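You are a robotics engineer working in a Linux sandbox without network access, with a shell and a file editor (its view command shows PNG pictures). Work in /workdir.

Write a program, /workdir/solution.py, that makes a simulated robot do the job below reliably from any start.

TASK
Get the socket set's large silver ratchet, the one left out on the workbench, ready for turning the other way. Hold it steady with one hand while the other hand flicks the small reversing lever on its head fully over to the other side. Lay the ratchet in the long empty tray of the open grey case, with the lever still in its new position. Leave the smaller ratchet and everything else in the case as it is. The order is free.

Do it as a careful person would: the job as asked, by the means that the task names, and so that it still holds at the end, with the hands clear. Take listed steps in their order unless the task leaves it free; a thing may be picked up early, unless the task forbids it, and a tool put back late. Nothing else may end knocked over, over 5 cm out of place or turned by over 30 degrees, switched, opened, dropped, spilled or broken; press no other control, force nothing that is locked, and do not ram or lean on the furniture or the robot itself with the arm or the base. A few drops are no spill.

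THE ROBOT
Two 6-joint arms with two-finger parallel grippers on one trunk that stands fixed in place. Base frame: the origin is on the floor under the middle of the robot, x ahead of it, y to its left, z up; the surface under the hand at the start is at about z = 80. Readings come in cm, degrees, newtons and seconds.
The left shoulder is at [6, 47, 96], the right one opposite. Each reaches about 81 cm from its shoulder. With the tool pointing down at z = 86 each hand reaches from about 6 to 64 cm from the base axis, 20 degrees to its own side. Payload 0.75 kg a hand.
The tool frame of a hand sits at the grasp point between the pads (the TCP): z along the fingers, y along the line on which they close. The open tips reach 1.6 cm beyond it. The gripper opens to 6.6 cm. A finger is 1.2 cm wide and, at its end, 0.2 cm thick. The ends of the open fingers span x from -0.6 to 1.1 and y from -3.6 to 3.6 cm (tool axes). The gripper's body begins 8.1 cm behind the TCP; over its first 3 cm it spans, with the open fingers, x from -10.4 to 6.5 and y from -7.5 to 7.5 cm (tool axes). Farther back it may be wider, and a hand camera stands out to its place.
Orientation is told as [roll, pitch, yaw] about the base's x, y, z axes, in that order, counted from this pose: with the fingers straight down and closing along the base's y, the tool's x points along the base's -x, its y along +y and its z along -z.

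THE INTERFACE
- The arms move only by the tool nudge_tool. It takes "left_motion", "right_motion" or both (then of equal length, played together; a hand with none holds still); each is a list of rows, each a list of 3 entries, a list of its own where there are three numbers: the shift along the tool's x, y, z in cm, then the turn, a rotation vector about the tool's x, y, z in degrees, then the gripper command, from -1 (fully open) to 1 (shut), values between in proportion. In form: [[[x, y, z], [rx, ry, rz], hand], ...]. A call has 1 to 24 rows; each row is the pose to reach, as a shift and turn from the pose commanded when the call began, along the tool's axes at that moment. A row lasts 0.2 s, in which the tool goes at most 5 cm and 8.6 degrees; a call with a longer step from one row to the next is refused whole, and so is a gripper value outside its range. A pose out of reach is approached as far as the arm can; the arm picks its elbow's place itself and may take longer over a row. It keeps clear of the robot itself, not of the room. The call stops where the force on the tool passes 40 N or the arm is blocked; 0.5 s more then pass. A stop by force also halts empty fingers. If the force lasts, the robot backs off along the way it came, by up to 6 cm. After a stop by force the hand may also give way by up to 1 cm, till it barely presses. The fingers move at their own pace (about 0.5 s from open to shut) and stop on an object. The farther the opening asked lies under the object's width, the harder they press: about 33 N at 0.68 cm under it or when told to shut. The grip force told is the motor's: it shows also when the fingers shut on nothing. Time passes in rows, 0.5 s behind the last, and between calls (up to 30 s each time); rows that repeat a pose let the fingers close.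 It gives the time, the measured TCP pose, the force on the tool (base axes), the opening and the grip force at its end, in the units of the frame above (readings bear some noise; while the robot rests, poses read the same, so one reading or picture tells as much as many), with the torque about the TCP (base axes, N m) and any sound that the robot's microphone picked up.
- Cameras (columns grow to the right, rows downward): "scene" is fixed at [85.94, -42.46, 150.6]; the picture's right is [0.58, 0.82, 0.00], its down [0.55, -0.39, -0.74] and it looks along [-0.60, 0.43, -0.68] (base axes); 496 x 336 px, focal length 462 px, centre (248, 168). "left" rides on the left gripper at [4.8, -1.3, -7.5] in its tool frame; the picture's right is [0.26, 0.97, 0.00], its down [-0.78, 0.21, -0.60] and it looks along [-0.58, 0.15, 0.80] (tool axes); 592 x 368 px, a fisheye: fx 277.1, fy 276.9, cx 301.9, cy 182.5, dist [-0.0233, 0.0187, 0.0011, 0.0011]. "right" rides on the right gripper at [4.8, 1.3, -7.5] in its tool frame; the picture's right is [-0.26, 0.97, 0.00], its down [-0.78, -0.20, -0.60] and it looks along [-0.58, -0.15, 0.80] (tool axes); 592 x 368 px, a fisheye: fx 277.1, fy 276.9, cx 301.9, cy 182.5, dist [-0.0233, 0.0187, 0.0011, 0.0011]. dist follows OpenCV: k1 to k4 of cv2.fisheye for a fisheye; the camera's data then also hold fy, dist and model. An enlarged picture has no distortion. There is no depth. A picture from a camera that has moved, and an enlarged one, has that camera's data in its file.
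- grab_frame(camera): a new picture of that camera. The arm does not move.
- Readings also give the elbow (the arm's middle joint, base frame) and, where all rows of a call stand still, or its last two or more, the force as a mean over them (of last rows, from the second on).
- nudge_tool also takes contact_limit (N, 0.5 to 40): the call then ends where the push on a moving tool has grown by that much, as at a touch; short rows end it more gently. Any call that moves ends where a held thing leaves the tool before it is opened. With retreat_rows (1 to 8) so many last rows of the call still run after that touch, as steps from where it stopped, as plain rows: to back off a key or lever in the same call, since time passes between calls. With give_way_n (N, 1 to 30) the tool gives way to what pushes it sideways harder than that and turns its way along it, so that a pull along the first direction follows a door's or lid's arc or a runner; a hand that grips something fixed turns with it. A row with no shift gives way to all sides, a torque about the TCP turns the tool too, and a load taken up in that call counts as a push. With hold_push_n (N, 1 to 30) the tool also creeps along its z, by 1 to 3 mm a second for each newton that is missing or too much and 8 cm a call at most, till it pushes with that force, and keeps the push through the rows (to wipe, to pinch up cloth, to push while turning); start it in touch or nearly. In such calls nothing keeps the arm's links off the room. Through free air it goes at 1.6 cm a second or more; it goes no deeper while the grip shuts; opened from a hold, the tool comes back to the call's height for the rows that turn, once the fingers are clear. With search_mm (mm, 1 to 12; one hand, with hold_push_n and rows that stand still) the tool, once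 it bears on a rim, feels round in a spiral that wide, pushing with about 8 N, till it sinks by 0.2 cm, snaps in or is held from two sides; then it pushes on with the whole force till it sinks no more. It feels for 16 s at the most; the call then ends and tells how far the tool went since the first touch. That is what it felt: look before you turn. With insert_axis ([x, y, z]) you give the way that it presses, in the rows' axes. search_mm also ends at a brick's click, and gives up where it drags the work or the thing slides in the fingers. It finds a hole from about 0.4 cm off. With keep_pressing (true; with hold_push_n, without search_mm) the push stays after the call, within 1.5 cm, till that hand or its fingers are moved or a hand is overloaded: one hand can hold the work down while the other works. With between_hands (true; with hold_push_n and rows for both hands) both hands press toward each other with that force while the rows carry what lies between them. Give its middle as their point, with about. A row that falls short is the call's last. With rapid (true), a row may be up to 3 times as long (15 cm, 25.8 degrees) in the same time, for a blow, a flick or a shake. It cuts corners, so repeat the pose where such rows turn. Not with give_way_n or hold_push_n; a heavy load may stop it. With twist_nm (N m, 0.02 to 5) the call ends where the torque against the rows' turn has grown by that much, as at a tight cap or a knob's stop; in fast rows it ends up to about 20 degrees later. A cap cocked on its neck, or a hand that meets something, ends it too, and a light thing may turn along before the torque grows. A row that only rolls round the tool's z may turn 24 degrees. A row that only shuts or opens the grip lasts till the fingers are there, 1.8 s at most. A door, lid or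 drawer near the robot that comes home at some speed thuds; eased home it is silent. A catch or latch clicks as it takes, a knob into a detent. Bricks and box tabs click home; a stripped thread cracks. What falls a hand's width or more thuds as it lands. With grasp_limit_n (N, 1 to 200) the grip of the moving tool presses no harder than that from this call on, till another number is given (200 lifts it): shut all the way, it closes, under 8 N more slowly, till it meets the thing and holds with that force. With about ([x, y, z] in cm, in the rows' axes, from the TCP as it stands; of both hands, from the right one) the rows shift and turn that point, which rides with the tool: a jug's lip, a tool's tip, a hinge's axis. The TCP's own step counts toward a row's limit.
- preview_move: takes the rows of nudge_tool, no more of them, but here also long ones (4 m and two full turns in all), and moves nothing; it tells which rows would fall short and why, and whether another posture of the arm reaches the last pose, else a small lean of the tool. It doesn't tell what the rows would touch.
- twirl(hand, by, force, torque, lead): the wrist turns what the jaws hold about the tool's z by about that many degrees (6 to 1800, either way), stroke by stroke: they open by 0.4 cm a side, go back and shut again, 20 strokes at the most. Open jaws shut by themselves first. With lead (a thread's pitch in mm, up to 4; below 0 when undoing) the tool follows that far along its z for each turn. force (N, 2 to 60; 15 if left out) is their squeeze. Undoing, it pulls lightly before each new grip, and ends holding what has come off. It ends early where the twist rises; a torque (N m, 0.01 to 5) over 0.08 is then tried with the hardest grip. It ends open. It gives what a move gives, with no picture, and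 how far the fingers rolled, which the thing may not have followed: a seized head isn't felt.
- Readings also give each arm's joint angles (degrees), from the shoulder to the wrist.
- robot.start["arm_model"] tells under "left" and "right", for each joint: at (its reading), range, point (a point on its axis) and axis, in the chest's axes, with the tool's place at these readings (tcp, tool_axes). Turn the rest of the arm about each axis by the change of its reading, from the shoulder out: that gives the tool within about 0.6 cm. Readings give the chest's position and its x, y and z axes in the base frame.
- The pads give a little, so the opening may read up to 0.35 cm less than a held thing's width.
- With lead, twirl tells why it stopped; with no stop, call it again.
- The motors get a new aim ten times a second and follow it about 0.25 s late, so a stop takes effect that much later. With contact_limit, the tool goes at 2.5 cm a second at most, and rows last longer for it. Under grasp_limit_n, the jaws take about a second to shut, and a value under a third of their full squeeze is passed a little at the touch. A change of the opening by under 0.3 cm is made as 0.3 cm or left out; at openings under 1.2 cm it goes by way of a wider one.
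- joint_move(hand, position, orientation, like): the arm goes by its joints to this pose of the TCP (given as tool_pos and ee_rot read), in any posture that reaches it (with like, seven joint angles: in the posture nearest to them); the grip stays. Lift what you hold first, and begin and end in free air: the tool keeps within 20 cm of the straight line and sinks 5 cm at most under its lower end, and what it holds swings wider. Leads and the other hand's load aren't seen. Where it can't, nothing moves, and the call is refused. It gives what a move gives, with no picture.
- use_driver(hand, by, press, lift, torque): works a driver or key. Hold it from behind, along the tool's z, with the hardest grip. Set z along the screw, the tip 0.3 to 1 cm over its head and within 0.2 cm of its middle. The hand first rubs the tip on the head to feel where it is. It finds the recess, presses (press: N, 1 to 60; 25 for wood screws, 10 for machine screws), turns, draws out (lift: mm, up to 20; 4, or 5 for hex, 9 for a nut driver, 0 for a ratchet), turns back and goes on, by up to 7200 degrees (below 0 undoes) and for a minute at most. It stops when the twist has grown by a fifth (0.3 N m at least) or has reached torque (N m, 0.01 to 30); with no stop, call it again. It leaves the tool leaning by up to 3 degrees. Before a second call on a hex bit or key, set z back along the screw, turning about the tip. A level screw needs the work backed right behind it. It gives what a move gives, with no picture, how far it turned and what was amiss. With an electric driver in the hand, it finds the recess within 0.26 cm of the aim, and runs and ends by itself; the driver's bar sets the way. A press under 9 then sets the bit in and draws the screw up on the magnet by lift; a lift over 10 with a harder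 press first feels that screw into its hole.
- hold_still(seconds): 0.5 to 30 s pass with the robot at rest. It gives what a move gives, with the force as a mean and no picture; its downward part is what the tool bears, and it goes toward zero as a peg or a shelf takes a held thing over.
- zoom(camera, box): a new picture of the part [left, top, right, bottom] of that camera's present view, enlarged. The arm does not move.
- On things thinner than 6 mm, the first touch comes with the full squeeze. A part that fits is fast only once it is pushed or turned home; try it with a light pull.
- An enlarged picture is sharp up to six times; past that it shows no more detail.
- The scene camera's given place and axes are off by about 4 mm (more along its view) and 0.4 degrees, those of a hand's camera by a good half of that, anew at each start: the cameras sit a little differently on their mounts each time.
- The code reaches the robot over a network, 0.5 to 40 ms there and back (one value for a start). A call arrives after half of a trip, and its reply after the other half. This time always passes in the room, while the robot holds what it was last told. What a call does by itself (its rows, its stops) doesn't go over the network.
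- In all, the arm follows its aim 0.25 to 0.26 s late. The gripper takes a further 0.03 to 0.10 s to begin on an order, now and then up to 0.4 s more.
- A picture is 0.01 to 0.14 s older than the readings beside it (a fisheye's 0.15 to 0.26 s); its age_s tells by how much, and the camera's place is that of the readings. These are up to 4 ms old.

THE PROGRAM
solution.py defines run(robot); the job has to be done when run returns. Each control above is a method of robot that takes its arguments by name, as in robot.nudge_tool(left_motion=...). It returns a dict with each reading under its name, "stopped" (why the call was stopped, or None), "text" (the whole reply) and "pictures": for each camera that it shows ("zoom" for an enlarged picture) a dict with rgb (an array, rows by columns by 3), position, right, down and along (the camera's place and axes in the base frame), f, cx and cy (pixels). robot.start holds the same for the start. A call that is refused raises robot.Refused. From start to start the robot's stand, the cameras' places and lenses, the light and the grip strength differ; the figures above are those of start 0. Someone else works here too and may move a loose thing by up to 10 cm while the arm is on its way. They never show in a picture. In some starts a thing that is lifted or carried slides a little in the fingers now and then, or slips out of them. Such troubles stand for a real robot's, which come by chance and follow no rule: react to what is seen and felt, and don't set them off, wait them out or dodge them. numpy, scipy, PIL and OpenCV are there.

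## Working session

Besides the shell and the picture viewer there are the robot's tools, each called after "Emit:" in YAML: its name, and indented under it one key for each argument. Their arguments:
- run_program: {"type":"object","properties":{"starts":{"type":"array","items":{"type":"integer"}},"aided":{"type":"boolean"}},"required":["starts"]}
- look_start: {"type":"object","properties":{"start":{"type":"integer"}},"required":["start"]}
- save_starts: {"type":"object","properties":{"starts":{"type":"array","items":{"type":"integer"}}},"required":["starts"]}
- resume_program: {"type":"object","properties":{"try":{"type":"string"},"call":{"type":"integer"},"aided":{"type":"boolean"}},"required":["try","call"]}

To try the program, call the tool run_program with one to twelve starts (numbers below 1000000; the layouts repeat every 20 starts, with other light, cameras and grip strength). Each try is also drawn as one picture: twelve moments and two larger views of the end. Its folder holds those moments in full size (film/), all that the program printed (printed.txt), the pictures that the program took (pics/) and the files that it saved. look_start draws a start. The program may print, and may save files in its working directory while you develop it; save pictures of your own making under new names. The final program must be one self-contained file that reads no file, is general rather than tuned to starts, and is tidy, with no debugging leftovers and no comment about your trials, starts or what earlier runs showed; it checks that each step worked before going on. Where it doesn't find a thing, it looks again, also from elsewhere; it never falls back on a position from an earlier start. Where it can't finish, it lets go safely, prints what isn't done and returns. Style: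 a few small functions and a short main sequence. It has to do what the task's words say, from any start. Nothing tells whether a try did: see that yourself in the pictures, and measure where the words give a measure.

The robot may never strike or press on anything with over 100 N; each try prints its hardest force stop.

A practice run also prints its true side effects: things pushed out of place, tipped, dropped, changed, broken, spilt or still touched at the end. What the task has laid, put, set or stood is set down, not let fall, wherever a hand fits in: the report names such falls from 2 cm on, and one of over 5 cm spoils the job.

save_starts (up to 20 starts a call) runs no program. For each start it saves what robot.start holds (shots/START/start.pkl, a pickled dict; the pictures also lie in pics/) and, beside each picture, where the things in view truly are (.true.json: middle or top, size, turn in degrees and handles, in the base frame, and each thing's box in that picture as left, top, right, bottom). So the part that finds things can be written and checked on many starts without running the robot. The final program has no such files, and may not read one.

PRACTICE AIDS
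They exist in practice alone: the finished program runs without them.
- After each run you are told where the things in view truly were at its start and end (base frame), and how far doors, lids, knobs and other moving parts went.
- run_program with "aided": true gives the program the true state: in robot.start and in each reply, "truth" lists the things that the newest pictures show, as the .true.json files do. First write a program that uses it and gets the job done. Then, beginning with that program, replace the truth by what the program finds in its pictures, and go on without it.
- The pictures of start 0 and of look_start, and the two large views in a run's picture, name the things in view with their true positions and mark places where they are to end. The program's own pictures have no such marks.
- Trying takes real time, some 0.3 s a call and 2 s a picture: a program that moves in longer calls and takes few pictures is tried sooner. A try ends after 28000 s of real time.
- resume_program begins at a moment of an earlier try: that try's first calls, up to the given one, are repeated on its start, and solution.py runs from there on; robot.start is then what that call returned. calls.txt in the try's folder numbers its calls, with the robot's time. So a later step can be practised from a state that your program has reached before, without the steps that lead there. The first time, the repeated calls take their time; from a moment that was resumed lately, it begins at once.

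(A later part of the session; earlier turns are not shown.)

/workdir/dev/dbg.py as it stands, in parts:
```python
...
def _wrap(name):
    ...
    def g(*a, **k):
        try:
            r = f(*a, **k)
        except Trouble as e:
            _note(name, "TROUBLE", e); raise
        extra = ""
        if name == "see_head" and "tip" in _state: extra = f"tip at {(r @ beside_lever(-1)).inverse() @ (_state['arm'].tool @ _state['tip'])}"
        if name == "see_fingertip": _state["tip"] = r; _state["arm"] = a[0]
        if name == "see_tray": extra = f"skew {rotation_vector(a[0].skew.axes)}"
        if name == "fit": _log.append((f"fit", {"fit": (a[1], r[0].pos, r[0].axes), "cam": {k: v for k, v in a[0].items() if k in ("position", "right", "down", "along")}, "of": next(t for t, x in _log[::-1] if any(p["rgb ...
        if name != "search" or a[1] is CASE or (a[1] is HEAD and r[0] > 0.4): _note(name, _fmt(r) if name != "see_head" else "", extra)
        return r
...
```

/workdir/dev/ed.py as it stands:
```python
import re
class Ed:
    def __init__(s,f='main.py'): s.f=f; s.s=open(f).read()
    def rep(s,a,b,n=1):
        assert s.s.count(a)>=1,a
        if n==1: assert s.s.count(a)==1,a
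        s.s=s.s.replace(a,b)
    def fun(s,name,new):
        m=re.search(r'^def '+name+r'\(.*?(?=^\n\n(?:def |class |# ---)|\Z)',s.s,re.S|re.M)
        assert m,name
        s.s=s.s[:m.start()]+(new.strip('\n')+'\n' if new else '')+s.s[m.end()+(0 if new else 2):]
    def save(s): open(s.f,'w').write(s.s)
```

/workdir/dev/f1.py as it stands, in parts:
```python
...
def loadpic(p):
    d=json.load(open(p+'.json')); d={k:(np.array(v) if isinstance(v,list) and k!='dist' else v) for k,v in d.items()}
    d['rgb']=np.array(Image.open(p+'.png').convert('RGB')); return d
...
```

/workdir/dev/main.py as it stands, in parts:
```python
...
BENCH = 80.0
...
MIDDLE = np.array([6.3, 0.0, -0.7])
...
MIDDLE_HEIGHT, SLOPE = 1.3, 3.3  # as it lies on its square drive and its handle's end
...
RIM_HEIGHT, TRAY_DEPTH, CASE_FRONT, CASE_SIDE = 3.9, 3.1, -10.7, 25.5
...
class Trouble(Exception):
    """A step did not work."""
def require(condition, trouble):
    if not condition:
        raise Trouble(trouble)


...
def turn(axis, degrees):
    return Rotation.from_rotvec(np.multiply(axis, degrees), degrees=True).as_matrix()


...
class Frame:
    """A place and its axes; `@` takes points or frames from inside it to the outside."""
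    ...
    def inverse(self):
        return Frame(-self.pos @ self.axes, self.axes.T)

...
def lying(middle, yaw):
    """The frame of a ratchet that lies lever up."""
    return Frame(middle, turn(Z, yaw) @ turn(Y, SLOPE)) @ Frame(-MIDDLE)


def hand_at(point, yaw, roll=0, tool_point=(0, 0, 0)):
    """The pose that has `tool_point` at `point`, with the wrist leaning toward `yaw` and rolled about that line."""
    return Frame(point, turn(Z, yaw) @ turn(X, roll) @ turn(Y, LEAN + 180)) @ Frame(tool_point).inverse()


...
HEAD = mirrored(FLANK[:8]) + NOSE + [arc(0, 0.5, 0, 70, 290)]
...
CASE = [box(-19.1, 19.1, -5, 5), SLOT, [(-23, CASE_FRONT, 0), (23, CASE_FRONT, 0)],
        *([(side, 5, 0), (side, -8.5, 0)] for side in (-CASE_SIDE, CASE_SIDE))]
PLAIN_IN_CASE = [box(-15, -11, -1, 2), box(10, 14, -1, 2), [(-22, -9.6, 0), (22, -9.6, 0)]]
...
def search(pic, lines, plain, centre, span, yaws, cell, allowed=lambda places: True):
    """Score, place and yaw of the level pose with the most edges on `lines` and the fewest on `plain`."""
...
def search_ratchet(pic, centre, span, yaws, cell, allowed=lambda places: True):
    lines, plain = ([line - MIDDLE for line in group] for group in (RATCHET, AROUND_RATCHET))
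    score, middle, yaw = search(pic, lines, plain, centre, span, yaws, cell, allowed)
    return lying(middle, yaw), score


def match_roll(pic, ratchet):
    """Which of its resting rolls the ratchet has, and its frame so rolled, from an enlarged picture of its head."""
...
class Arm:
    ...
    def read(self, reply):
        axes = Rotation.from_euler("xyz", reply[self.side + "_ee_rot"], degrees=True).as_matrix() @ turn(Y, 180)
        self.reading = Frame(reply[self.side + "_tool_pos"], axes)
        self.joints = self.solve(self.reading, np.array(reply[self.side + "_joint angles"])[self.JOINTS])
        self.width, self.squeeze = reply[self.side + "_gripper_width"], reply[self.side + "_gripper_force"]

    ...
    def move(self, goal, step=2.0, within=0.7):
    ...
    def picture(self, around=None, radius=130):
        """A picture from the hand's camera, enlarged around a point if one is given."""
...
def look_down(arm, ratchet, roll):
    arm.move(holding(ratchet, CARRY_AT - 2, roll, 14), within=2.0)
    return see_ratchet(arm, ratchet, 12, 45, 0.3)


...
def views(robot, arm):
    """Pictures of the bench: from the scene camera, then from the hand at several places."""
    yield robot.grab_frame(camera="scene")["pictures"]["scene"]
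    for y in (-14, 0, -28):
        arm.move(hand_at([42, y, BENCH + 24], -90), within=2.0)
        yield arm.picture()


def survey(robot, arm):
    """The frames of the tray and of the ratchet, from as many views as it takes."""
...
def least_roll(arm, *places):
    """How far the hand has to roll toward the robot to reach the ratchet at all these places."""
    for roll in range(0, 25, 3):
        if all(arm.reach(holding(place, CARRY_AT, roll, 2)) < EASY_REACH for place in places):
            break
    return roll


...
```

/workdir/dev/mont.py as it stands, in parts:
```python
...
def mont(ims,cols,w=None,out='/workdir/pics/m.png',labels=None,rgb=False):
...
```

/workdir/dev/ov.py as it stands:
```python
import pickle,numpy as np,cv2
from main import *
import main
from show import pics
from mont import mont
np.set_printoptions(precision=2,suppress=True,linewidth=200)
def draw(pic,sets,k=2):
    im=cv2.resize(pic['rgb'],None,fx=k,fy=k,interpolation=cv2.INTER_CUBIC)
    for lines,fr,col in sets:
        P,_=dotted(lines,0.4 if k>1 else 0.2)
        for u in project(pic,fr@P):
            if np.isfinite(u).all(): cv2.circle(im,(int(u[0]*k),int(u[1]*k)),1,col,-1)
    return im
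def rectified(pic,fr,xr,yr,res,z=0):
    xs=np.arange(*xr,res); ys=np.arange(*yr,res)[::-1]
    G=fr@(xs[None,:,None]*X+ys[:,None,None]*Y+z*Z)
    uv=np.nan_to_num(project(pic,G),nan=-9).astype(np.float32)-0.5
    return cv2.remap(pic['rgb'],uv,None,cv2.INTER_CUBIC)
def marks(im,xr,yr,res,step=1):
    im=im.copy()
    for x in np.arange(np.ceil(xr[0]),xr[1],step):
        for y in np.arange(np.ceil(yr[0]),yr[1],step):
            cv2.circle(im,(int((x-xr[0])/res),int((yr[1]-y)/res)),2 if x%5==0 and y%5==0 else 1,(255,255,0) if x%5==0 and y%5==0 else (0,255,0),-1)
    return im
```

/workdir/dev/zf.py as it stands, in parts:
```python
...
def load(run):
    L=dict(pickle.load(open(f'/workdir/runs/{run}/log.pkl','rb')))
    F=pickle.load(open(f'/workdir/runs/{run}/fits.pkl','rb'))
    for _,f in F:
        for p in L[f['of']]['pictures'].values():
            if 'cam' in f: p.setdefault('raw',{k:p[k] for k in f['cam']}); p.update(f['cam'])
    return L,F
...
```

Emit:
run_program:
  starts: [0,1,2,3,7]
  aided: true

```text
start 0: the program ran to its end; ended at 38 s after 22 calls; force stops 0; side effects: none; picture: runs/024_start0/film.png
truly, at the start (base frame, cm): large ratchet middle [34.5, -14.4, 81.3], turned -80.0 degrees; large ratchet reversing lever middle [33.3, -8.5, 82.5], turned to -24.0 degrees (shut -24.0, open 24.0); case parts tray top [56.9, -10.0, 80.8], turned -90.0 degrees; large ratchet release button middle [33.0, -6.2, 82.6], slid to -0.0 (shut 0.0, open 0.2); quarter drive socket middle [51.4, -31.8, 82.6], turned -21.0 degrees; quarter drive socket middle [51.4, 12.0, 82.6], turned 98.0 degrees; quarter drive socket middle [52.9, -31.8, 82.6], turned -173.0 degrees; quarter drive socket middle [52.8, 12.0, 82.6], turned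 -9.0 degrees; quarter drive socket middle [54.4, -31.8, 82.6], turned 159.0 degrees; quarter drive socket middle [54.2, 12.0, 82.6], turned 36.0 degrees; quarter drive socket middle [55.9, -31.8, 82.6], turned -12.0 degrees; quarter drive socket middle [55.7, 12.0, 82.6], turned -105.0 degrees; quarter drive socket middle [57.5, -31.8, 82.6], turned 81.0 degrees; quarter drive socket middle [57.4, 12.0, 82.6], turned 90.0 degrees; quarter drive socket middle [59.2, -31.8, 82.6], turned 153.0 degrees; flange nut middle [56.0, 18.2, 82.3], turned -90.0 degrees
truly, at the end (base frame, cm): large ratchet middle [34.5, -14.4, 81.3], turned -80.0 degrees; large ratchet reversing lever middle [33.3, -8.5, 82.5], turned to -24.0 degrees (shut -24.0, open 24.0); case parts tray top [56.9, -10.0, 80.8], turned -90.0 degrees; large ratchet release button middle [33.0, -6.2, 82.6], slid to -0.0 (shut 0.0, open 0.2); quarter drive socket middle [51.4, 12.0, 82.6], turned 98.0 degrees; quarter drive socket middle [52.8, 12.0, 82.6], turned -9.0 degrees; flange nut middle [56.0, 18.2, 82.3], turned -90.0 degrees; quarter drive socket middle [54.2, 12.0, 82.6], turned 36.0 degrees; quarter drive socket middle [55.7, 12.0, 82.6], turned -105.0 degrees; quarter drive socket middle [59.2, -31.8, 82.6], turned 153.0 degrees; quarter drive socket middle [57.4, 12.0, 82.6], turned 90.0 degrees; quarter drive socket middle [61.0, -31.8, 82.6], turned 87.0 degrees; quarter drive socket middle [59.1, 12.0, 82.6], turned 88.0 degrees; quarter drive socket middle [62.9, -31.8, 82.6], turned -115.0 degrees; quarter drive socket middle [61.0, 12.0, 82.6], turned 89.0 degrees; quarter drive socket middle [65.0, -31.8, 82.6], turned 6.0 degrees
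truly, parts that move: large ratchet reversing lever turns from -24 (shut) to 24 (open) degrees: -24 at the start, -24 to -24 on the way, -24 at the end; large ratchet release button slides from 0 (shut) to 2 (open) mm: -0 at the start, -0 to -0 on the way, -0 at the end; small ratchet reversing lever turns from -24 (shut) to 24 (open) degrees: -24 at the start, -24 to -24 on the way, -24 at the end; small ratchet release button slides from 0 (shut) to 2 (open) mm: -0 at the start, -0 to -0 on the way, -0 at the end

start 1: the program ran to its end; ended at 38 s after 22 calls; force stops 0; side effects: none; picture: runs/024_start1/film.png
truly, at the start (base frame, cm): large ratchet middle [44.5, -19.4, 81.3], turned -80.0 degrees; large ratchet reversing lever middle [43.3, -13.5, 82.5], turned to -24.0 degrees (shut -24.0, open 24.0); case parts tray top [66.9, -15.0, 80.8], turned -90.0 degrees; large ratchet release button middle [43.0, -11.2, 82.6], slid to -0.0 (shut 0.0, open 0.2); quarter drive socket middle [61.4, 7.0, 82.6], turned 98.0 degrees; quarter drive socket middle [62.8, 7.0, 82.6], turned -9.0 degrees; quarter drive socket middle [64.2, 7.0, 82.6], turned 36.0 degrees; quarter drive socket middle [65.7, 7.0, 82.6], turned -105.0 degrees; quarter drive socket middle [61.4, -36.8, 82.6], turned -21.0 degrees; quarter drive socket middle [67.4, 7.0, 82.6], turned 90.0 degrees; flange nut middle [66.0, 13.2, 82.3], turned -90.0 degrees; quarter drive socket middle [62.9, -36.8, 82.6], turned -173.0 degrees; quarter drive socket middle [69.1, 7.0, 82.6], turned 88.0 degrees; quarter drive socket middle [64.4, -36.8, 82.6], turned 159.0 degrees; quarter drive socket middle [65.9, -36.8, 82.6], turned -12.0 degrees; quarter drive socket middle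 [71.0, 7.0, 82.6], turned 89.0 degrees
truly, at the end (base frame, cm): large ratchet middle [44.5, -19.4, 81.3], turned -80.0 degrees; large ratchet reversing lever middle [43.3, -13.5, 82.5], turned to -24.0 degrees (shut -24.0, open 24.0); case parts tray top [66.9, -15.0, 80.8], turned -90.0 degrees; large ratchet release button middle [43.0, -11.2, 82.6], slid to -0.0 (shut 0.0, open 0.2); bench parts drawer middle [46.7, 7.2, 67.6], slid to 0.0 (shut 0.0, open 33.0); quarter drive socket middle [61.4, 7.0, 82.6], turned 98.0 degrees; quarter drive socket middle [65.9, -36.8, 82.6], turned -12.0 degrees
truly, parts that move: large ratchet reversing lever turns from -24 (shut) to 24 (open) degrees: -24 at the start, -24 to -24 on the way, -24 at the end; large ratchet release button slides from 0 (shut) to 2 (open) mm: -0 at the start, -0 to -0 on the way, -0 at the end; small ratchet reversing lever turns from -24 (shut) to 24 (open) degrees: -24 at the start, -24 to -24 on the way, -24 at the end; small ratchet release button slides from 0 (shut) to 2 (open) mm: -0 at the start, -0 to -0 on the way, -0 at the end; bench parts drawer slides from 0 (shut) to 330 (open) mm: 0 at the start, 0 to 0 on the way, 0 at the end

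start 2: the program ran to its end; ended at 38 s after 22 calls; force stops 0; side effects: none; picture: runs/024_start2/film.png
truly, at the start (base frame, cm): large ratchet middle [39.5, -4.4, 81.3], turned -80.0 degrees; large ratchet reversing lever middle [38.3, 1.5, 82.5], turned to -24.0 degrees (shut -24.0, open 24.0); case parts tray top [61.9, 0.0, 80.8], turned -90.0 degrees; large ratchet release button middle [38.0, 3.8, 82.6], slid to -0.0 (shut 0.0, open 0.2); quarter drive socket middle [56.4, 22.0, 82.6], turned 98.0 degrees; quarter drive socket middle [57.8, 22.0, 82.6], turned -9.0 degrees; quarter drive socket middle [59.2, 22.0, 82.6], turned 36.0 degrees; quarter drive socket middle [60.7, 22.0, 82.6], turned -105.0 degrees; quarter drive socket middle [62.4, 22.0, 82.6], turned 90.0 degrees; flange nut middle [61.0, 28.2, 82.3], turned -90.0 degrees; quarter drive socket middle [64.1, 22.0, 82.6], turned 88.0 degrees; wide stud washer middle [61.0, 28.2, 81.9], turned -90.0 degrees; quarter drive socket middle [56.4, -21.8, 82.6], turned -21.0 degrees; quarter drive socket middle [57.9, -21.8, 82.6], turned -173.0 degrees; quarter drive socket middle [66.0, 22.0, 82.6], turned 89.0 degrees; quarter drive socket middle [59.4, -21.8, 82.6], turned 159.0 degrees
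truly, at the end (base frame, cm): large ratchet middle [39.5, -4.4, 81.3], turned -80.0 degrees; large ratchet reversing lever middle [38.3, 1.5, 82.5], turned to -24.0 degrees (shut -24.0, open 24.0); case parts tray top [61.9, 0.0, 80.8], turned -90.0 degrees; large ratchet release button middle [38.0, 3.8, 82.6], slid to -0.0 (shut 0.0, open 0.2); quarter drive socket middle [56.4, -21.8, 82.6], turned -21.0 degrees; quarter drive socket middle [56.4, 22.0, 82.6], turned 98.0 degrees; quarter drive socket middle [57.8, 22.0, 82.6], turned -9.0 degrees; quarter drive socket middle [57.9, -21.8, 82.6], turned -173.0 degrees; quarter drive socket middle [59.2, 22.0, 82.6], turned 36.0 degrees; quarter drive socket middle [59.4, -21.8, 82.6], turned 159.0 degrees; quarter drive socket middle [60.7, 22.0, 82.6], turned -105.0 degrees; quarter drive socket middle [60.9, -21.8, 82.6], turned -12.0 degrees; flange nut middle [61.0, 28.2, 82.3], turned -90.0 degrees; wide stud washer middle [61.0, 28.2, 81.9], turned -90.0 degrees; quarter drive socket middle [62.4, 22.0, 82.6], turned 90.0 degrees; quarter drive socket middle [62.5, -21.8, 82.6], turned 81.0 degrees
truly, parts that move: large ratchet reversing lever turns from -24 (shut) to 24 (open) degrees: -24 at the start, -24 to -24 on the way, -24 at the end; large ratchet release button slides from 0 (shut) to 2 (open) mm: -0 at the start, -0 to -0 on the way, -0 at the end

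start 3: the program ran to its end; ended at 38 s after 22 calls; force stops 0; side effects: none; picture: runs/024_start3/film.png
truly, at the start (base frame, cm): large ratchet middle [34.5, -9.4, 81.3], turned -80.0 degrees; large ratchet reversing lever middle [33.3, -3.5, 82.5], turned to -24.0 degrees (shut -24.0, open 24.0); case parts tray top [56.9, -5.0, 80.8], turned -90.0 degrees; large ratchet release button middle [33.0, -1.2, 82.6], slid to -0.0 (shut 0.0, open 0.2); quarter drive socket middle [51.4, 17.0, 82.6], turned 98.0 degrees; quarter drive socket middle [52.8, 17.0, 82.6], turned -9.0 degrees; quarter drive socket middle [54.2, 17.0, 82.6], turned 36.0 degrees; quarter drive socket middle [55.7, 17.0, 82.6], turned -105.0 degrees; quarter drive socket middle [57.4, 17.0, 82.6], turned 90.0 degrees; flange nut middle [56.0, 23.2, 82.3], turned -90.0 degrees; wide stud washer middle [56.0, 23.2, 81.9], turned -90.0 degrees; quarter drive socket middle [59.1, 17.0, 82.6], turned 88.0 degrees; quarter drive socket middle [61.0, 17.0, 82.6], turned 89.0 degrees; quarter drive socket middle [62.9, 17.0, 82.6], turned -42.0 degrees; quarter drive socket middle [51.4, -26.8, 82.6], turned -21.0 degrees; small ratchet middle [65.2, 5.2, 83.0], turned -90.0 degrees
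truly, at the end (base frame, cm): large ratchet middle [34.5, -9.4, 81.3], turned -80.0 degrees; large ratchet reversing lever middle [33.3, -3.5, 82.5], turned to -24.0 degrees (shut -24.0, open 24.0); case parts tray top [56.9, -5.0, 80.8], turned -90.0 degrees; quarter drive socket middle [51.4, -26.8, 82.6], turned -21.0 degrees; large ratchet release button middle [33.0, -1.2, 82.6], slid to -0.0 (shut 0.0, open 0.2); quarter drive socket middle [51.4, 17.0, 82.6], turned 98.0 degrees; quarter drive socket middle [52.9, -26.8, 82.6], turned -173.0 degrees; quarter drive socket middle [52.8, 17.0, 82.6], turned -9.0 degrees; quarter drive socket middle [54.4, -26.8, 82.6], turned 159.0 degrees; quarter drive socket middle [54.2, 17.0, 82.6], turned 36.0 degrees; quarter drive socket middle [55.9, -26.8, 82.6], turned -12.0 degrees; flange nut middle [56.0, 23.2, 82.3], turned -90.0 degrees; wide stud washer middle [56.0, 23.2, 81.9], turned -90.0 degrees; quarter drive socket middle [55.7, 17.0, 82.6], turned -105.0 degrees; quarter drive socket middle [57.5, -26.8, 82.6], turned 81.0 degrees; quarter drive socket middle [57.4, 17.0, 82.6], turned 90.0 degrees
truly, parts that move: large ratchet reversing lever turns from -24 (shut) to 24 (open) degrees: -24 at the start, -24 to -24 on the way, -24 at the end; large ratchet release button slides from 0 (shut) to 2 (open) mm: -0 at the start, -0 to -0 on the way, -0 at the end; small ratchet reversing lever turns from -24 (shut) to 24 (open) degrees: -24 at the start, -24 to -24 on the way, -24 at the end; small ratchet release button slides from 0 (shut) to 2 (open) mm: -0 at the start, -0 to -0 on the way, -0 at the end

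start 7: the program ran to its end; ended at 38 s after 22 calls; force stops 0; side effects: none; picture: runs/024_start7/film.png
truly, at the start (base frame, cm): large ratchet middle [39.5, -4.4, 81.3], turned -80.0 degrees; large ratchet reversing lever middle [38.3, 1.5, 82.5], turned to -24.0 degrees (shut -24.0, open 24.0); case parts tray top [61.9, 0.0, 80.8], turned -90.0 degrees; large ratchet release button middle [38.0, 3.8, 82.6], slid to -0.0 (shut 0.0, open 0.2); quarter drive socket middle [56.4, -21.8, 82.6], turned -21.0 degrees; quarter drive socket middle [57.9, -21.8, 82.6], turned -173.0 degrees; quarter drive socket middle [56.4, 22.0, 82.6], turned 98.0 degrees; quarter drive socket middle [57.8, 22.0, 82.6], turned -9.0 degrees; quarter drive socket middle [59.4, -21.8, 82.6], turned 159.0 degrees; quarter drive socket middle [59.2, 22.0, 82.6], turned 36.0 degrees; quarter drive socket middle [60.9, -21.8, 82.6], turned -12.0 degrees; quarter drive socket middle [60.7, 22.0, 82.6], turned -105.0 degrees; quarter drive socket middle [62.5, -21.8, 82.6], turned 81.0 degrees; quarter drive socket middle [62.4, 22.0, 82.6], turned 90.0 degrees; quarter drive socket middle [64.2, -21.8, 82.6], turned 153.0 degrees; flange nut middle [61.0, 28.2, 82.3], turned -90.0 degrees
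truly, at the end (base frame, cm): large ratchet middle [39.5, -4.4, 81.3], turned -80.0 degrees; large ratchet reversing lever middle [38.3, 1.5, 82.5], turned to -24.0 degrees (shut -24.0, open 24.0); case parts tray top [61.9, 0.0, 80.8], turned -90.0 degrees; large ratchet release button middle [38.0, 3.8, 82.6], slid to -0.0 (shut 0.0, open 0.2); quarter drive socket middle [56.4, 22.0, 82.6], turned 98.0 degrees; quarter drive socket middle [56.4, -21.8, 82.6], turned -21.0 degrees; quarter drive socket middle [57.8, 22.0, 82.6], turned -9.0 degrees; quarter drive socket middle [57.9, -21.8, 82.6], turned -173.0 degrees; quarter drive socket middle [59.2, 22.0, 82.6], turned 36.0 degrees; quarter drive socket middle [59.4, -21.8, 82.6], turned 159.0 degrees; quarter drive socket middle [60.7, 22.0, 82.6], turned -105.0 degrees; flange nut middle [61.0, 28.2, 82.3], turned -90.0 degrees; quarter drive socket middle [60.9, -21.8, 82.6], turned -12.0 degrees; quarter drive socket middle [62.4, 22.0, 82.6], turned 90.0 degrees; quarter drive socket middle [62.5, -21.8, 82.6], turned 81.0 degrees; quarter drive socket middle [64.1, 22.0, 82.6], turned 88.0 degrees
truly, parts that move: large ratchet reversing lever turns from -24 (shut) to 24 (open) degrees: -24 at the start, -24 to -24 on the way, -24 at the end; large ratchet release button slides from 0 (shut) to 2 (open) mm: -0 at the start, -0 to -0 on the way, -0 at the end
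```

```bash
cd /workdir/dev; cp main.py ../solution.py; cat > f4.py <<'E'
from f1 import *
TR={0:(56.9,-10),1:(66.9,-15),2:(61.9,0),3:(56.9,-5),7:(61.9,0)}
ims=[]
for n in TR:
    P=pickle.load(open(f'/workdir/runs/024_start{n}/views.pkl','rb'))
    print(n,open(f'/workdir/runs/024_start{n}/printed.txt').read())
    for k,pic in P[:6]:
        s=search(pic, CASE, PLAIN_IN_CASE, [55, 0, BENCH + RIM_HEIGHT], 35, range(-150, -29, 2), 0.3)
        print('  ',k,round(float(s[0]),2),s[1][:2]-TR[n],s[2])
        if n in (0,1,2) and k[3]: ims.append(draw(pic,[(CASE,Frame(s[1],turn(Z,s[2])),(0,255,0))],1))
mont(ims,4,420,rgb=True)
E
python f4.py
```

```text
0 
   (52, -20, 24, 20) 0.34 [-0.4 -1.1] -92
   (52, -6, 22, 20) 0.4 [-0.4 -0.5] -92
   (46, -20, 24, 25) 0.46 [-0.7 -0.8] -90
   (46, -6, 24, 25) 0.58 [-0.1 -0.8] -90
   (42, -14, 24, 0) 0.29 [-0.4 -1.7] -90
   (42, 0, 24, 0) 0.36 [-0.4 -2. ] -92
1 
   (52, -20, 24, 20) 0.39 [0.7 0. ] -88
   (52, -6, 22, 20) 0.42 [1.  0.3] -88
   (46, -20, 24, 25) 0.3 [1. 0.] -88
   (46, -6, 24, 25) 0.41 [1.  0.3] -88
   (42, -14, 24, 0) 0.14 [-24.5  -3. ] -88
   (42, 0, 24, 0) 0.14 [-17.9  -1.5] -74
2 
   (52, -20, 24, 20) 0.31 [-0.6 -0.3] -88
   (52, -6, 22, 20) 0.5 [ 0.  -0.6] -88
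   (46, -20, 24, 25) 0.28 [-0.6 -0.3] -88
   (46, -6, 24, 25) 0.51 [ 0.  -0.6] -88
   (42, -14, 24, 0) 0.17 [-0.3  0.6] -90
   (42, 0, 24, 0) 0.16 [ 0.  14.4] -90
3 
   (52, -20, 24, 20) 0.29 [-0.7 -1. ] -90
   (52, -6, 22, 20) 0.37 [-0.1 -1. ] -90
   (46, -20, 24, 25) 0.33 [-1.  -0.7] -90
   (46, -6, 24, 25) 0.52 [-0.4 -1.3] -90
   (42, -14, 24, 0) 0.23 [-1. -1.] -88
   (42, 0, 24, 0) 0.31 [-0.1 -2.2] -90
7 
   (52, -20, 24, 20) 0.26 [0.3 0.6] -94
   (52, -6, 22, 20) 0.47 [-0.9  0.9] -94
   (46, -20, 24, 25) 0.24 [0.6 0. ] -96
   (46, -6, 24, 25) 0.36 [-1.2  0.6] -94
   (42, -14, 24, 0) 0.12 [-0.3  0. ] -94
   (42, 0, 24, 0) 0.13 [-1.5  3.6] -92
```

View /workdir/pics/m.png

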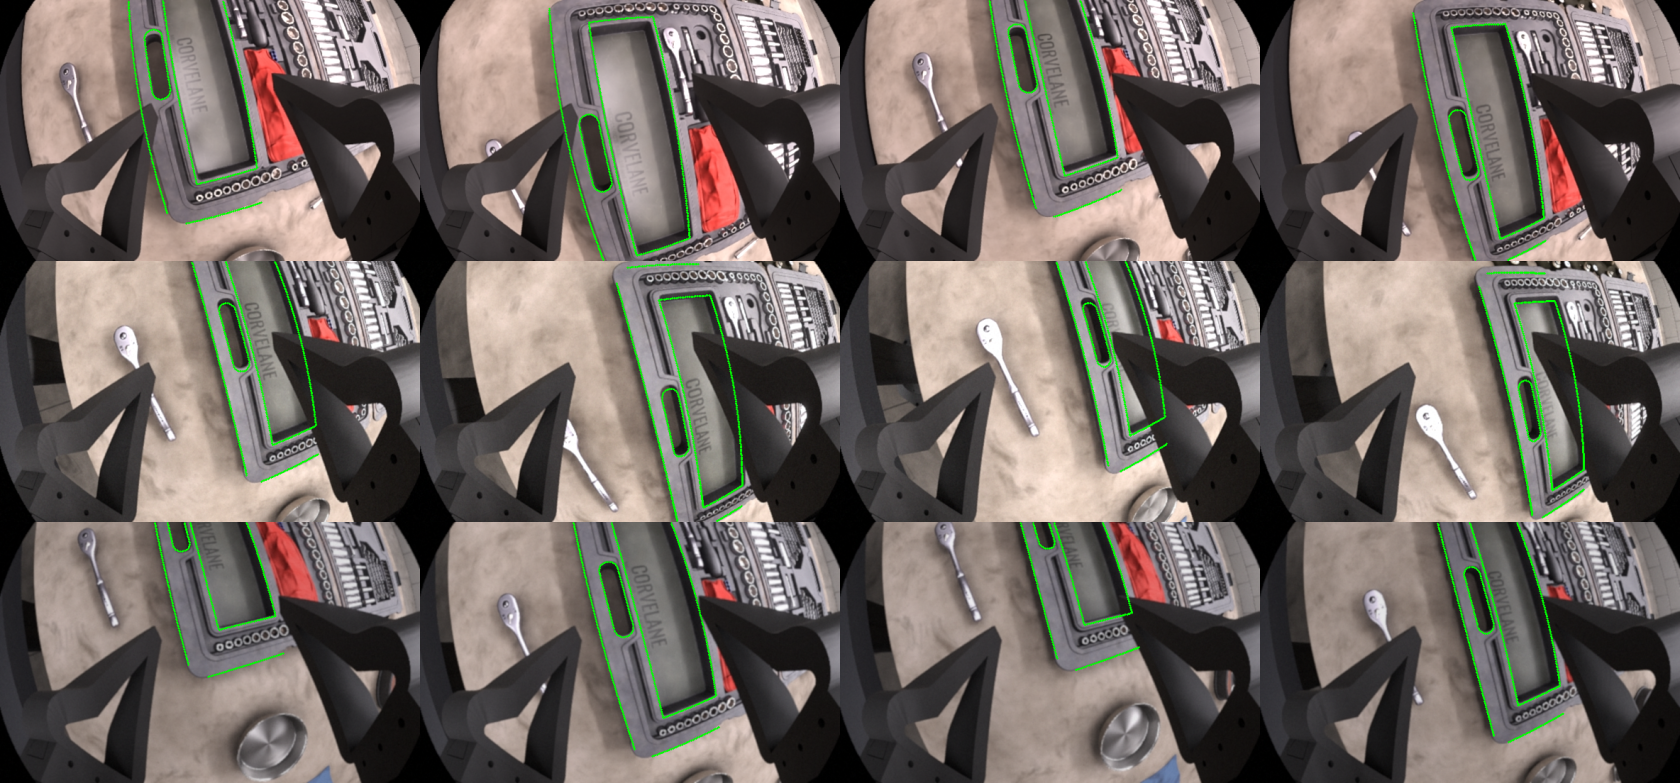

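```bash
cd /workdir/dev; cp main.py main_v9.py; python - <<'E'
from ed import Ed
e=Ed()
e.rep('''    _, place, yaw = matches[roll]
''','''    score, place, yaw = matches[roll]
    require(score > 0.22, "the ratchet's head is not where it was seen")
''')
e.rep('''    require(score > 0.3, "the case's tray is not in view")''','''    require(score > 0.25, "the case's tray is not in view")''')
e.fun('find_ratchet','''
def find_ratchet(arm, tray, pic):
    """Match the ratchet on the bench, in the tray and on the case's rim; confirm it from above and by its head."""
    for height, length, near, far in ((-RIM_HEIGHT, 22, -31, -11.5), (-TRAY_DEPTH, 10, -4, 4), (0, 16, -11, 5)):
        def allowed(places):
            along, across, _ = np.moveaxis(tray.inverse() @ places, -1, 0)
            return (np.abs(along) < length) & (near < across) & (across < far)

        centre = tray @ [0, (near + far) / 2, height + MIDDLE_HEIGHT]
        ratchet, score = search_ratchet(pic, centre, length, range(-160, 1, 4), 0.25, allowed)
        if score > 0.2:
            with suppress(Trouble):
                ratchet = look_down(arm, ratchet, least_roll(arm, ratchet))
                match_roll(arm.picture(ratchet.pos, 60), ratchet)
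                return ratchet
    raise Trouble("the ratchet is not in view")
''')
e.rep('''    for y in (-14, 0, -28):
        arm.move(hand_at([42, y, BENCH + 24], -90), within=2.0)
''','''    for x, y, roll in ((51, -6, 20), (42, -14, 0), (42, 0, 0), (42, -28, 0)):
        arm.move(hand_at([x, y, BENCH + 23], -90, roll), within=2.0)
''')
e.save()
E
cat > f5.py <<'E'
from f1 import *
TR={0:(56.9,-10),1:(66.9,-15),2:(61.9,0),3:(56.9,-5),7:(61.9,0)}
RA={0:(34.5,-14.4),1:(44.5,-19.4),2:(39.5,-4.4),3:(34.5,-9.4),7:(39.5,-4.4)}
def cands(pic,tray,at):
    out=[]
    for height, length, near, far in ((-RIM_HEIGHT, 22, -31, -11.5), (-TRAY_DEPTH, 10, -4, 4), (0, 16, -11, 5)):
        def allowed(places):
            along, across, _ = np.moveaxis(tray.inverse() @ places, -1, 0)
            return (np.abs(along) < length) & (near < across) & (across < far)
        centre = tray @ [0, (near + far) / 2, height + MIDDLE_HEIGHT]
        r, score = search_ratchet(pic, centre, length, range(-160, 1, 4), 0.25, allowed)
        out.append(f"{score:.2f} {(r@MIDDLE)[:2]-at} {r.yaw:.0f}")
    return ' | '.join(out)
if __name__=='__main__':
    for n in TR:
        P=pickle.load(open(f'/workdir/runs/024_start{n}/views.pkl','rb'))
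        tray=Frame([*TR[n],83.9],turn(Z,-90))
        print(n)
        for k,pic in [P[1]]+P[4:]: print('  ',k,cands(pic,tray,RA[n]))
    tray=Frame([61.9,0,83.9],turn(Z,-90))
    for n in ('181_scene','208_scene','183_right','214_right','217_right','219_right'):
        print(n,cands(loadpic('/workdir/runs/023_start107/pics/'+n),tray,(39.5,-4.8)))
E
python f5.py
```

```text
0
   (52, -6, 22, 20) 0.20 [-2.85 -7.85] -64 | 0.17 [24.15  2.65] -92 | 0.31 [25.65  0.65] -88
   (42, -14, 24, 0) 0.49 [-0.1  -1.35] -80 | 0.25 [26.15 10.9 ] -88 | 0.31 [24.65 10.65] -88
   (42, 0, 24, 0) 0.46 [-0.35 -0.85] -80 | 0.26 [18.65  3.65] -72 | 0.28 [17.65  4.65] -72
   (42, -28, 24, 0) 0.47 [-0.35 -2.35] -80 | 0.35 [25.65 -2.6 ] -88 | 0.38 [23.9  -2.85] -88
1
   (52, -6, 22, 20) 0.30 [ 1.15 -0.35] -76 | 0.23 [25.15  7.65] -84 | 0.35 [11.65 18.4 ] -92
   (42, -14, 24, 0) 0.47 [0.9 0.9] -76 | 0.23 [25.4  13.15] -88 | 0.21 [11.65 16.9 ] -92
   (42, 0, 24, 0) 0.49 [1.4  0.65] -76 | 0.02 [19.9   5.15] -60 | 0.21 [11.65 -5.1 ] -88
   (42, -28, 24, 0) 0.45 [0.65 0.9 ] -80 | 0.23 [25.65  2.4 ] -88 | 0.27 [11.65  3.4 ] -92
2
   (52, -6, 22, 20) 0.19 [  2.9 -16.6] -116 | 0.19 [24.4  6.4] -92 | 0.31 [25.4   9.65] -88
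   (42, -14, 24, 0) 0.47 [-0.1  -0.35] -80 | 0.19 [23.65  0.15] -88 | 0.28 [26.9  -1.85] -88
   (42, 0, 24, 0) 0.47 [ 0.4 -0.6] -76 | 0.21 [23.9  13.65] -88 | 0.32 [11.65 -7.85] -92
   (42, -28, 24, 0) 0.21 [ 10.9  -13.35] -84 | 0.03 [26.15 -3.6 ] -84 | 0.11 [14.4 -9.1] -92
3
   (52, -6, 22, 20) 0.15 [10.65 20.65] -92 | 0.14 [26.15 11.4 ] -84 | 0.32 [25.65 -0.6 ] -88
   (42, -14, 24, 0) 0.48 [-0.6  -1.35] -80 | 0.27 [25.9  5.9] -88 | 0.31 [24.15  5.65] -88
   (42, 0, 24, 0) 0.52 [-0.1 -1.6] -80 | 0.18 [19.4 -2.6] -72 | 0.22 [11.65 15.9 ] -96
   (42, -28, 24, 0) 0.38 [-0.85 -1.35] -80 | 0.23 [25.65 -5.1 ] -88 | 0.26 [23.9 -5.6] -88
7
   (52, -6, 22, 20) 0.30 [10.65 13.15] -92 | 0.23 [26.15  0.65] -96 | 0.29 [24.65  5.65] -92
   (42, -14, 24, 0) 0.39 [-1.1  1.9] -84 | 0.17 [23.15  2.15] -96 | 0.24 [26.4  0.4] -96
   (42, 0, 24, 0) 0.50 [-2.1   1.15] -80 | 0.09 [22.4  14.15] -92 | 0.16 [25.65 14.65] -92
   (42, -28, 24, 0) 0.10 [ 10.9 -16.6] -84 | 0.04 [18.65 -4.85] -112 | 0.21 [11.65 -9.6 ] -100
181_scene 0.23 [ 0.65 -1.45] -84 | 0.07 [20.15  8.8 ] -92 | 0.35 [18.15 -8.2 ] -92
208_scene 0.22 [ 0.65 -1.45] -84 | 0.07 [20.15  9.05] -96 | 0.34 [18.15 -8.2 ] -92
183_right 0.19 [-2.1   8.55] -96 | 0.14 [26.15  2.55] -84 | 0.37 [25.9  0.8] -96
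214_right 0.39 [-1.85  3.55] -88 | 0.14 [23.65  1.05] -96 | 0.30 [26.65 -1.2 ] -96
217_right 0.46 [-2.85  0.55] -84 | 0.14 [25.4  14.55] -92 | 0.20 [11.9 -4.7] -76
219_right 0.18 [-0.35  1.55] -84 | 0.06 [18.9  -3.45] -96 | 0.26 [11.65 -8.7 ] -96
```

```bash
cd /workdir/dev; cat > exp4.py <<'E'

_views = views
def views(robot, arm):
    it = _views(robot, arm); next(it)
    yield from it

_job2, _once2 = do_job, []
def do_job(robot, holder, flicker, lever, any_side_up):
    if not _once2:
        _once2.append(1)
        tray, ratchet = survey(robot, holder)
        print("found", tray.pos, ratchet @ MIDDLE)
        for z in (-RIM_HEIGHT, -TRAY_DEPTH, 0):
            small = lying(tray @ [-10.2, 8.3, z + MIDDLE_HEIGHT], tray.yaw)
            try:
                r = look_down(holder, small, least_roll(holder, small))
                print("small: look_down accepted", tray.inverse() @ (r @ MIDDLE))
            except Trouble as e:
                print("small:", e); r = small
            for r in (r, small @ Frame(2 * X)):
                try: print("small: HEAD ACCEPTED", match_roll(holder.picture(r.pos, 60), r)[0])
                except Trouble as e: print("small:", e)
    return _job2(robot, holder, flicker, lever, any_side_up)
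E
sed -i 's/if name != "search" or a\[1\] is CASE or/if name != "search" or a[1] is CASE or (a[4] == 0.8 and r[0] > 0.15) or/' dbg.py; cat main.py dbg.py exp4.py > ../solution.py
```

```text
(no output)
```

Emit:
run_program:
  starts: [0,1,7]
  aided: true

```text
start 0: the program ran to its end; ended at 171 s after 142 calls; force stops 3, the hardest at 40 N; side effects: none; picture: runs/025_start0/film.png
truly, at the start (base frame, cm): large ratchet middle [34.5, -14.4, 81.3], turned -80.0 degrees; large ratchet reversing lever middle [33.3, -8.5, 82.5], turned to -24.0 degrees (shut -24.0, open 24.0); case parts tray top [56.9, -10.0, 80.8], turned -90.0 degrees; large ratchet release button middle [33.0, -6.2, 82.6], slid to -0.0 (shut 0.0, open 0.2); quarter drive socket middle [51.4, -31.8, 82.6], turned -21.0 degrees; quarter drive socket middle [51.4, 12.0, 82.6], turned 98.0 degrees; quarter drive socket middle [52.9, -31.8, 82.6], turned -173.0 degrees; quarter drive socket middle [52.8, 12.0, 82.6], turned -9.0 degrees; quarter drive socket middle [54.4, -31.8, 82.6], turned 159.0 degrees; quarter drive socket middle [54.2, 12.0, 82.6], turned 36.0 degrees; quarter drive socket middle [55.9, -31.8, 82.6], turned -12.0 degrees; quarter drive socket middle [55.7, 12.0, 82.6], turned -105.0 degrees; quarter drive socket middle [57.5, -31.8, 82.6], turned 81.0 degrees; quarter drive socket middle [57.4, 12.0, 82.6], turned 90.0 degrees; quarter drive socket middle [59.2, -31.8, 82.6], turned 153.0 degrees; flange nut middle [56.0, 18.2, 82.3], turned -90.0 degrees
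truly, at the end (base frame, cm): large ratchet middle [56.8, -15.8, 82.1], turned -89.0 degrees; large ratchet reversing lever middle [56.8, -9.8, 83.3], turned to 24.0 degrees (shut -24.0, open 24.0); case parts tray top [56.9, -10.0, 80.8], turned -90.0 degrees; quarter drive socket middle [51.4, 12.0, 82.6], turned 98.0 degrees; quarter drive socket middle [52.8, 12.0, 82.6], turned -9.0 degrees; flange nut middle [56.0, 18.2, 82.3], turned -90.0 degrees; quarter drive socket middle [54.2, 12.0, 82.6], turned 36.0 degrees; quarter drive socket middle [55.7, 12.0, 82.6], turned -105.0 degrees; quarter drive socket middle [59.2, -31.8, 82.6], turned 153.0 degrees; quarter drive socket middle [57.4, 12.0, 82.6], turned 90.0 degrees; large ratchet release button middle [56.7, -7.4, 83.4], slid to -0.0 (shut 0.0, open 0.2); quarter drive socket middle [61.0, -31.8, 82.6], turned 87.0 degrees; quarter drive socket middle [59.1, 12.0, 82.6], turned 88.0 degrees; quarter drive socket middle [62.9, -31.8, 82.6], turned -115.0 degrees; quarter drive socket middle [61.0, 12.0, 82.6], turned 89.0 degrees; quarter drive socket middle [62.9, 12.0, 82.6], turned -42.0 degrees
truly, parts that move: large ratchet reversing lever turns from -24 (shut) to 24 (open) degrees: -24 at the start, -24 to 24 on the way, 24 at the end; large ratchet release button slides from 0 (shut) to 2 (open) mm: -0 at the start, -0 to -0 on the way, -0 at the end; small ratchet reversing lever turns from -24 (shut) to 24 (open) degrees: -24 at the start, -24 to -24 on the way, -24 at the end; small ratchet release button slides from 0 (shut) to 2 (open) mm: -0 at the start, -0 to -0 on the way, -0 at the end
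found [56.38 -9.53 83.07] [ 33.94 -15.67  80.33]
small: look_down accepted [-4.72  4.87 -2.68]
small: the ratchet's head is not where it was seen
small: HEAD ACCEPTED 0
small: look_down accepted [-10.08   4.77  -1.93]
small: the ratchet's head is not where it was seen
small: HEAD ACCEPTED 90
small: the ratchet is not where it was seen
small: the ratchet's head is not where it was seen
small: HEAD ACCEPTED -46
Done: the lever is reversed and the ratchet lies in the tray.

start 1: the program ran to its end; ended at 225 s after 194 calls; force stops 0; side effects: none; picture: runs/025_start1/film.png
truly, at the start (base frame, cm): large ratchet middle [44.5, -19.4, 81.3], turned -80.0 degrees; large ratchet reversing lever middle [43.3, -13.5, 82.5], turned to -24.0 degrees (shut -24.0, open 24.0); case parts tray top [66.9, -15.0, 80.8], turned -90.0 degrees; large ratchet release button middle [43.0, -11.2, 82.6], slid to -0.0 (shut 0.0, open 0.2); quarter drive socket middle [61.4, 7.0, 82.6], turned 98.0 degrees; quarter drive socket middle [62.8, 7.0, 82.6], turned -9.0 degrees; quarter drive socket middle [64.2, 7.0, 82.6], turned 36.0 degrees; quarter drive socket middle [65.7, 7.0, 82.6], turned -105.0 degrees; quarter drive socket middle [61.4, -36.8, 82.6], turned -21.0 degrees; quarter drive socket middle [67.4, 7.0, 82.6], turned 90.0 degrees; flange nut middle [66.0, 13.2, 82.3], turned -90.0 degrees; quarter drive socket middle [62.9, -36.8, 82.6], turned -173.0 degrees; quarter drive socket middle [69.1, 7.0, 82.6], turned 88.0 degrees; quarter drive socket middle [64.4, -36.8, 82.6], turned 159.0 degrees; quarter drive socket middle [65.9, -36.8, 82.6], turned -12.0 degrees; quarter drive socket middle [71.0, 7.0, 82.6], turned 89.0 degrees
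truly, at the end (base frame, cm): large ratchet middle [66.8, -20.8, 82.1], turned -89.0 degrees; large ratchet reversing lever middle [66.8, -14.8, 83.3], turned to 24.0 degrees (shut -24.0, open 24.0); case parts tray top [66.9, -15.0, 80.8], turned -90.0 degrees; bench parts drawer middle [46.7, 7.2, 67.6], slid to 0.0 (shut 0.0, open 33.0); quarter drive socket middle [61.4, 7.0, 82.6], turned 98.0 degrees
truly, parts that move: large ratchet reversing lever turns from -24 (shut) to 24 (open) degrees: -24 at the start, -24 to 24 on the way, 24 at the end; large ratchet release button slides from 0 (shut) to 2 (open) mm: -0 at the start, -0 to -0 on the way, -0 at the end; small ratchet reversing lever turns from -24 (shut) to 24 (open) degrees: -24 at the start, -24 to -24 on the way, -24 at the end; small ratchet release button slides from 0 (shut) to 2 (open) mm: -0 at the start, -0 to -0 on the way, -0 at the end; bench parts drawer slides from 0 (shut) to 330 (open) mm: 0 at the start, 0 to 0 on the way, 0 at the end
found [ 66.87 -14.89  84.18] [ 44.56 -19.    81.46]
small: look_down accepted [-9.31  6.18 -2.5 ]
small: the ratchet's head is not where it was seen
small: the ratchet's head is not where it was seen
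small: look_down accepted [-8.47  5.65 -1.68]
small: the ratchet's head is not where it was seen
small: HEAD ACCEPTED 90
small: the right arm does not reach far enough
small: the ratchet's head is not where it was seen
small: the ratchet's head is not where it was seen
Done: the lever is reversed and the ratchet lies in the tray.

start 7: the program ran to its end; ended at 336 s after 263 calls; force stops 0; side effects: none; picture: runs/025_start7/film.png
truly, at the start (base frame, cm): large ratchet middle [39.5, -4.4, 81.3], turned -80.0 degrees; large ratchet reversing lever middle [38.3, 1.5, 82.5], turned to -24.0 degrees (shut -24.0, open 24.0); case parts tray top [61.9, 0.0, 80.8], turned -90.0 degrees; large ratchet release button middle [38.0, 3.8, 82.6], slid to -0.0 (shut 0.0, open 0.2); quarter drive socket middle [56.4, -21.8, 82.6], turned -21.0 degrees; quarter drive socket middle [57.9, -21.8, 82.6], turned -173.0 degrees; quarter drive socket middle [56.4, 22.0, 82.6], turned 98.0 degrees; quarter drive socket middle [57.8, 22.0, 82.6], turned -9.0 degrees; quarter drive socket middle [59.4, -21.8, 82.6], turned 159.0 degrees; quarter drive socket middle [59.2, 22.0, 82.6], turned 36.0 degrees; quarter drive socket middle [60.9, -21.8, 82.6], turned -12.0 degrees; quarter drive socket middle [60.7, 22.0, 82.6], turned -105.0 degrees; quarter drive socket middle [62.5, -21.8, 82.6], turned 81.0 degrees; quarter drive socket middle [62.4, 22.0, 82.6], turned 90.0 degrees; quarter drive socket middle [64.2, -21.8, 82.6], turned 153.0 degrees; flange nut middle [61.0, 28.2, 82.3], turned -90.0 degrees
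truly, at the end (base frame, cm): large ratchet middle [39.4, -4.8, 81.3], turned -79.0 degrees; large ratchet reversing lever middle [38.2, 1.1, 82.5], turned to -24.0 degrees (shut -24.0, open 24.0); case parts tray top [62.2, 0.3, 80.8], turned -91.0 degrees; large ratchet release button middle [37.8, 3.4, 82.6], slid to -0.0 (shut 0.0, open 0.2); quarter drive socket middle [56.8, 22.3, 82.6], turned 97.0 degrees; quarter drive socket middle [56.4, -21.5, 82.6], turned -22.0 degrees; quarter drive socket middle [58.2, 22.3, 82.6], turned -10.0 degrees; quarter drive socket middle [57.9, -21.5, 82.6], turned -173.0 degrees; quarter drive socket middle [59.6, 22.3, 82.6], turned 35.0 degrees; quarter drive socket middle [59.4, -21.5, 82.6], turned 159.0 degrees; flange nut middle [61.0, 28.2, 82.3], turned -90.0 degrees; quarter drive socket middle [61.1, 22.3, 82.6], turned -105.0 degrees; wide stud washer middle [61.0, 28.2, 81.9], turned -90.0 degrees; quarter drive socket middle [60.9, -21.5, 82.6], turned -12.0 degrees; quarter drive socket middle [62.8, 22.3, 82.6], turned 90.0 degrees; quarter drive socket middle [62.5, -21.5, 82.6], turned 81.0 degrees
truly, parts that move: large ratchet reversing lever turns from -24 (shut) to 24 (open) degrees: -24 at the start, -24 to -24 on the way, -24 at the end; large ratchet release button slides from 0 (shut) to 2 (open) mm: -0 at the start, -0 to -0 on the way, -0 at the end; small ratchet reversing lever turns from -24 (shut) to 24 (open) degrees: -24 at the start, -24 to -24 on the way, -24 at the end; small ratchet release button slides from 0 (shut) to 2 (open) mm: -0 at the start, -0 to -0 on the way, -0 at the end
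found [61.64 -0.76 83.88] [50.91 12.85 81.36]
small: the right arm does not reach far enough
small: the ratchet's head is not where it was seen
small: the ratchet's head is not where it was seen
small: the right arm does not reach far enough
small: the ratchet's head is not where it was seen
small: the ratchet's head is not where it was seen
small: the right arm does not reach far enough
small: the ratchet's head is not where it was seen
small: the ratchet's head is not where it was seen
A step failed: the ratchet is not in the hand
A step failed: the ratchet is not in the hand
A step failed: the ratchet is not in the hand
A step failed: the ratchet is not in the hand
A step failed: the ratchet is not in the hand
A step failed: the ratchet is not in the hand
A step failed: the ratchet has been moved
A step failed: the ratchet is not in the hand
Not done: the lever and the tray.
```

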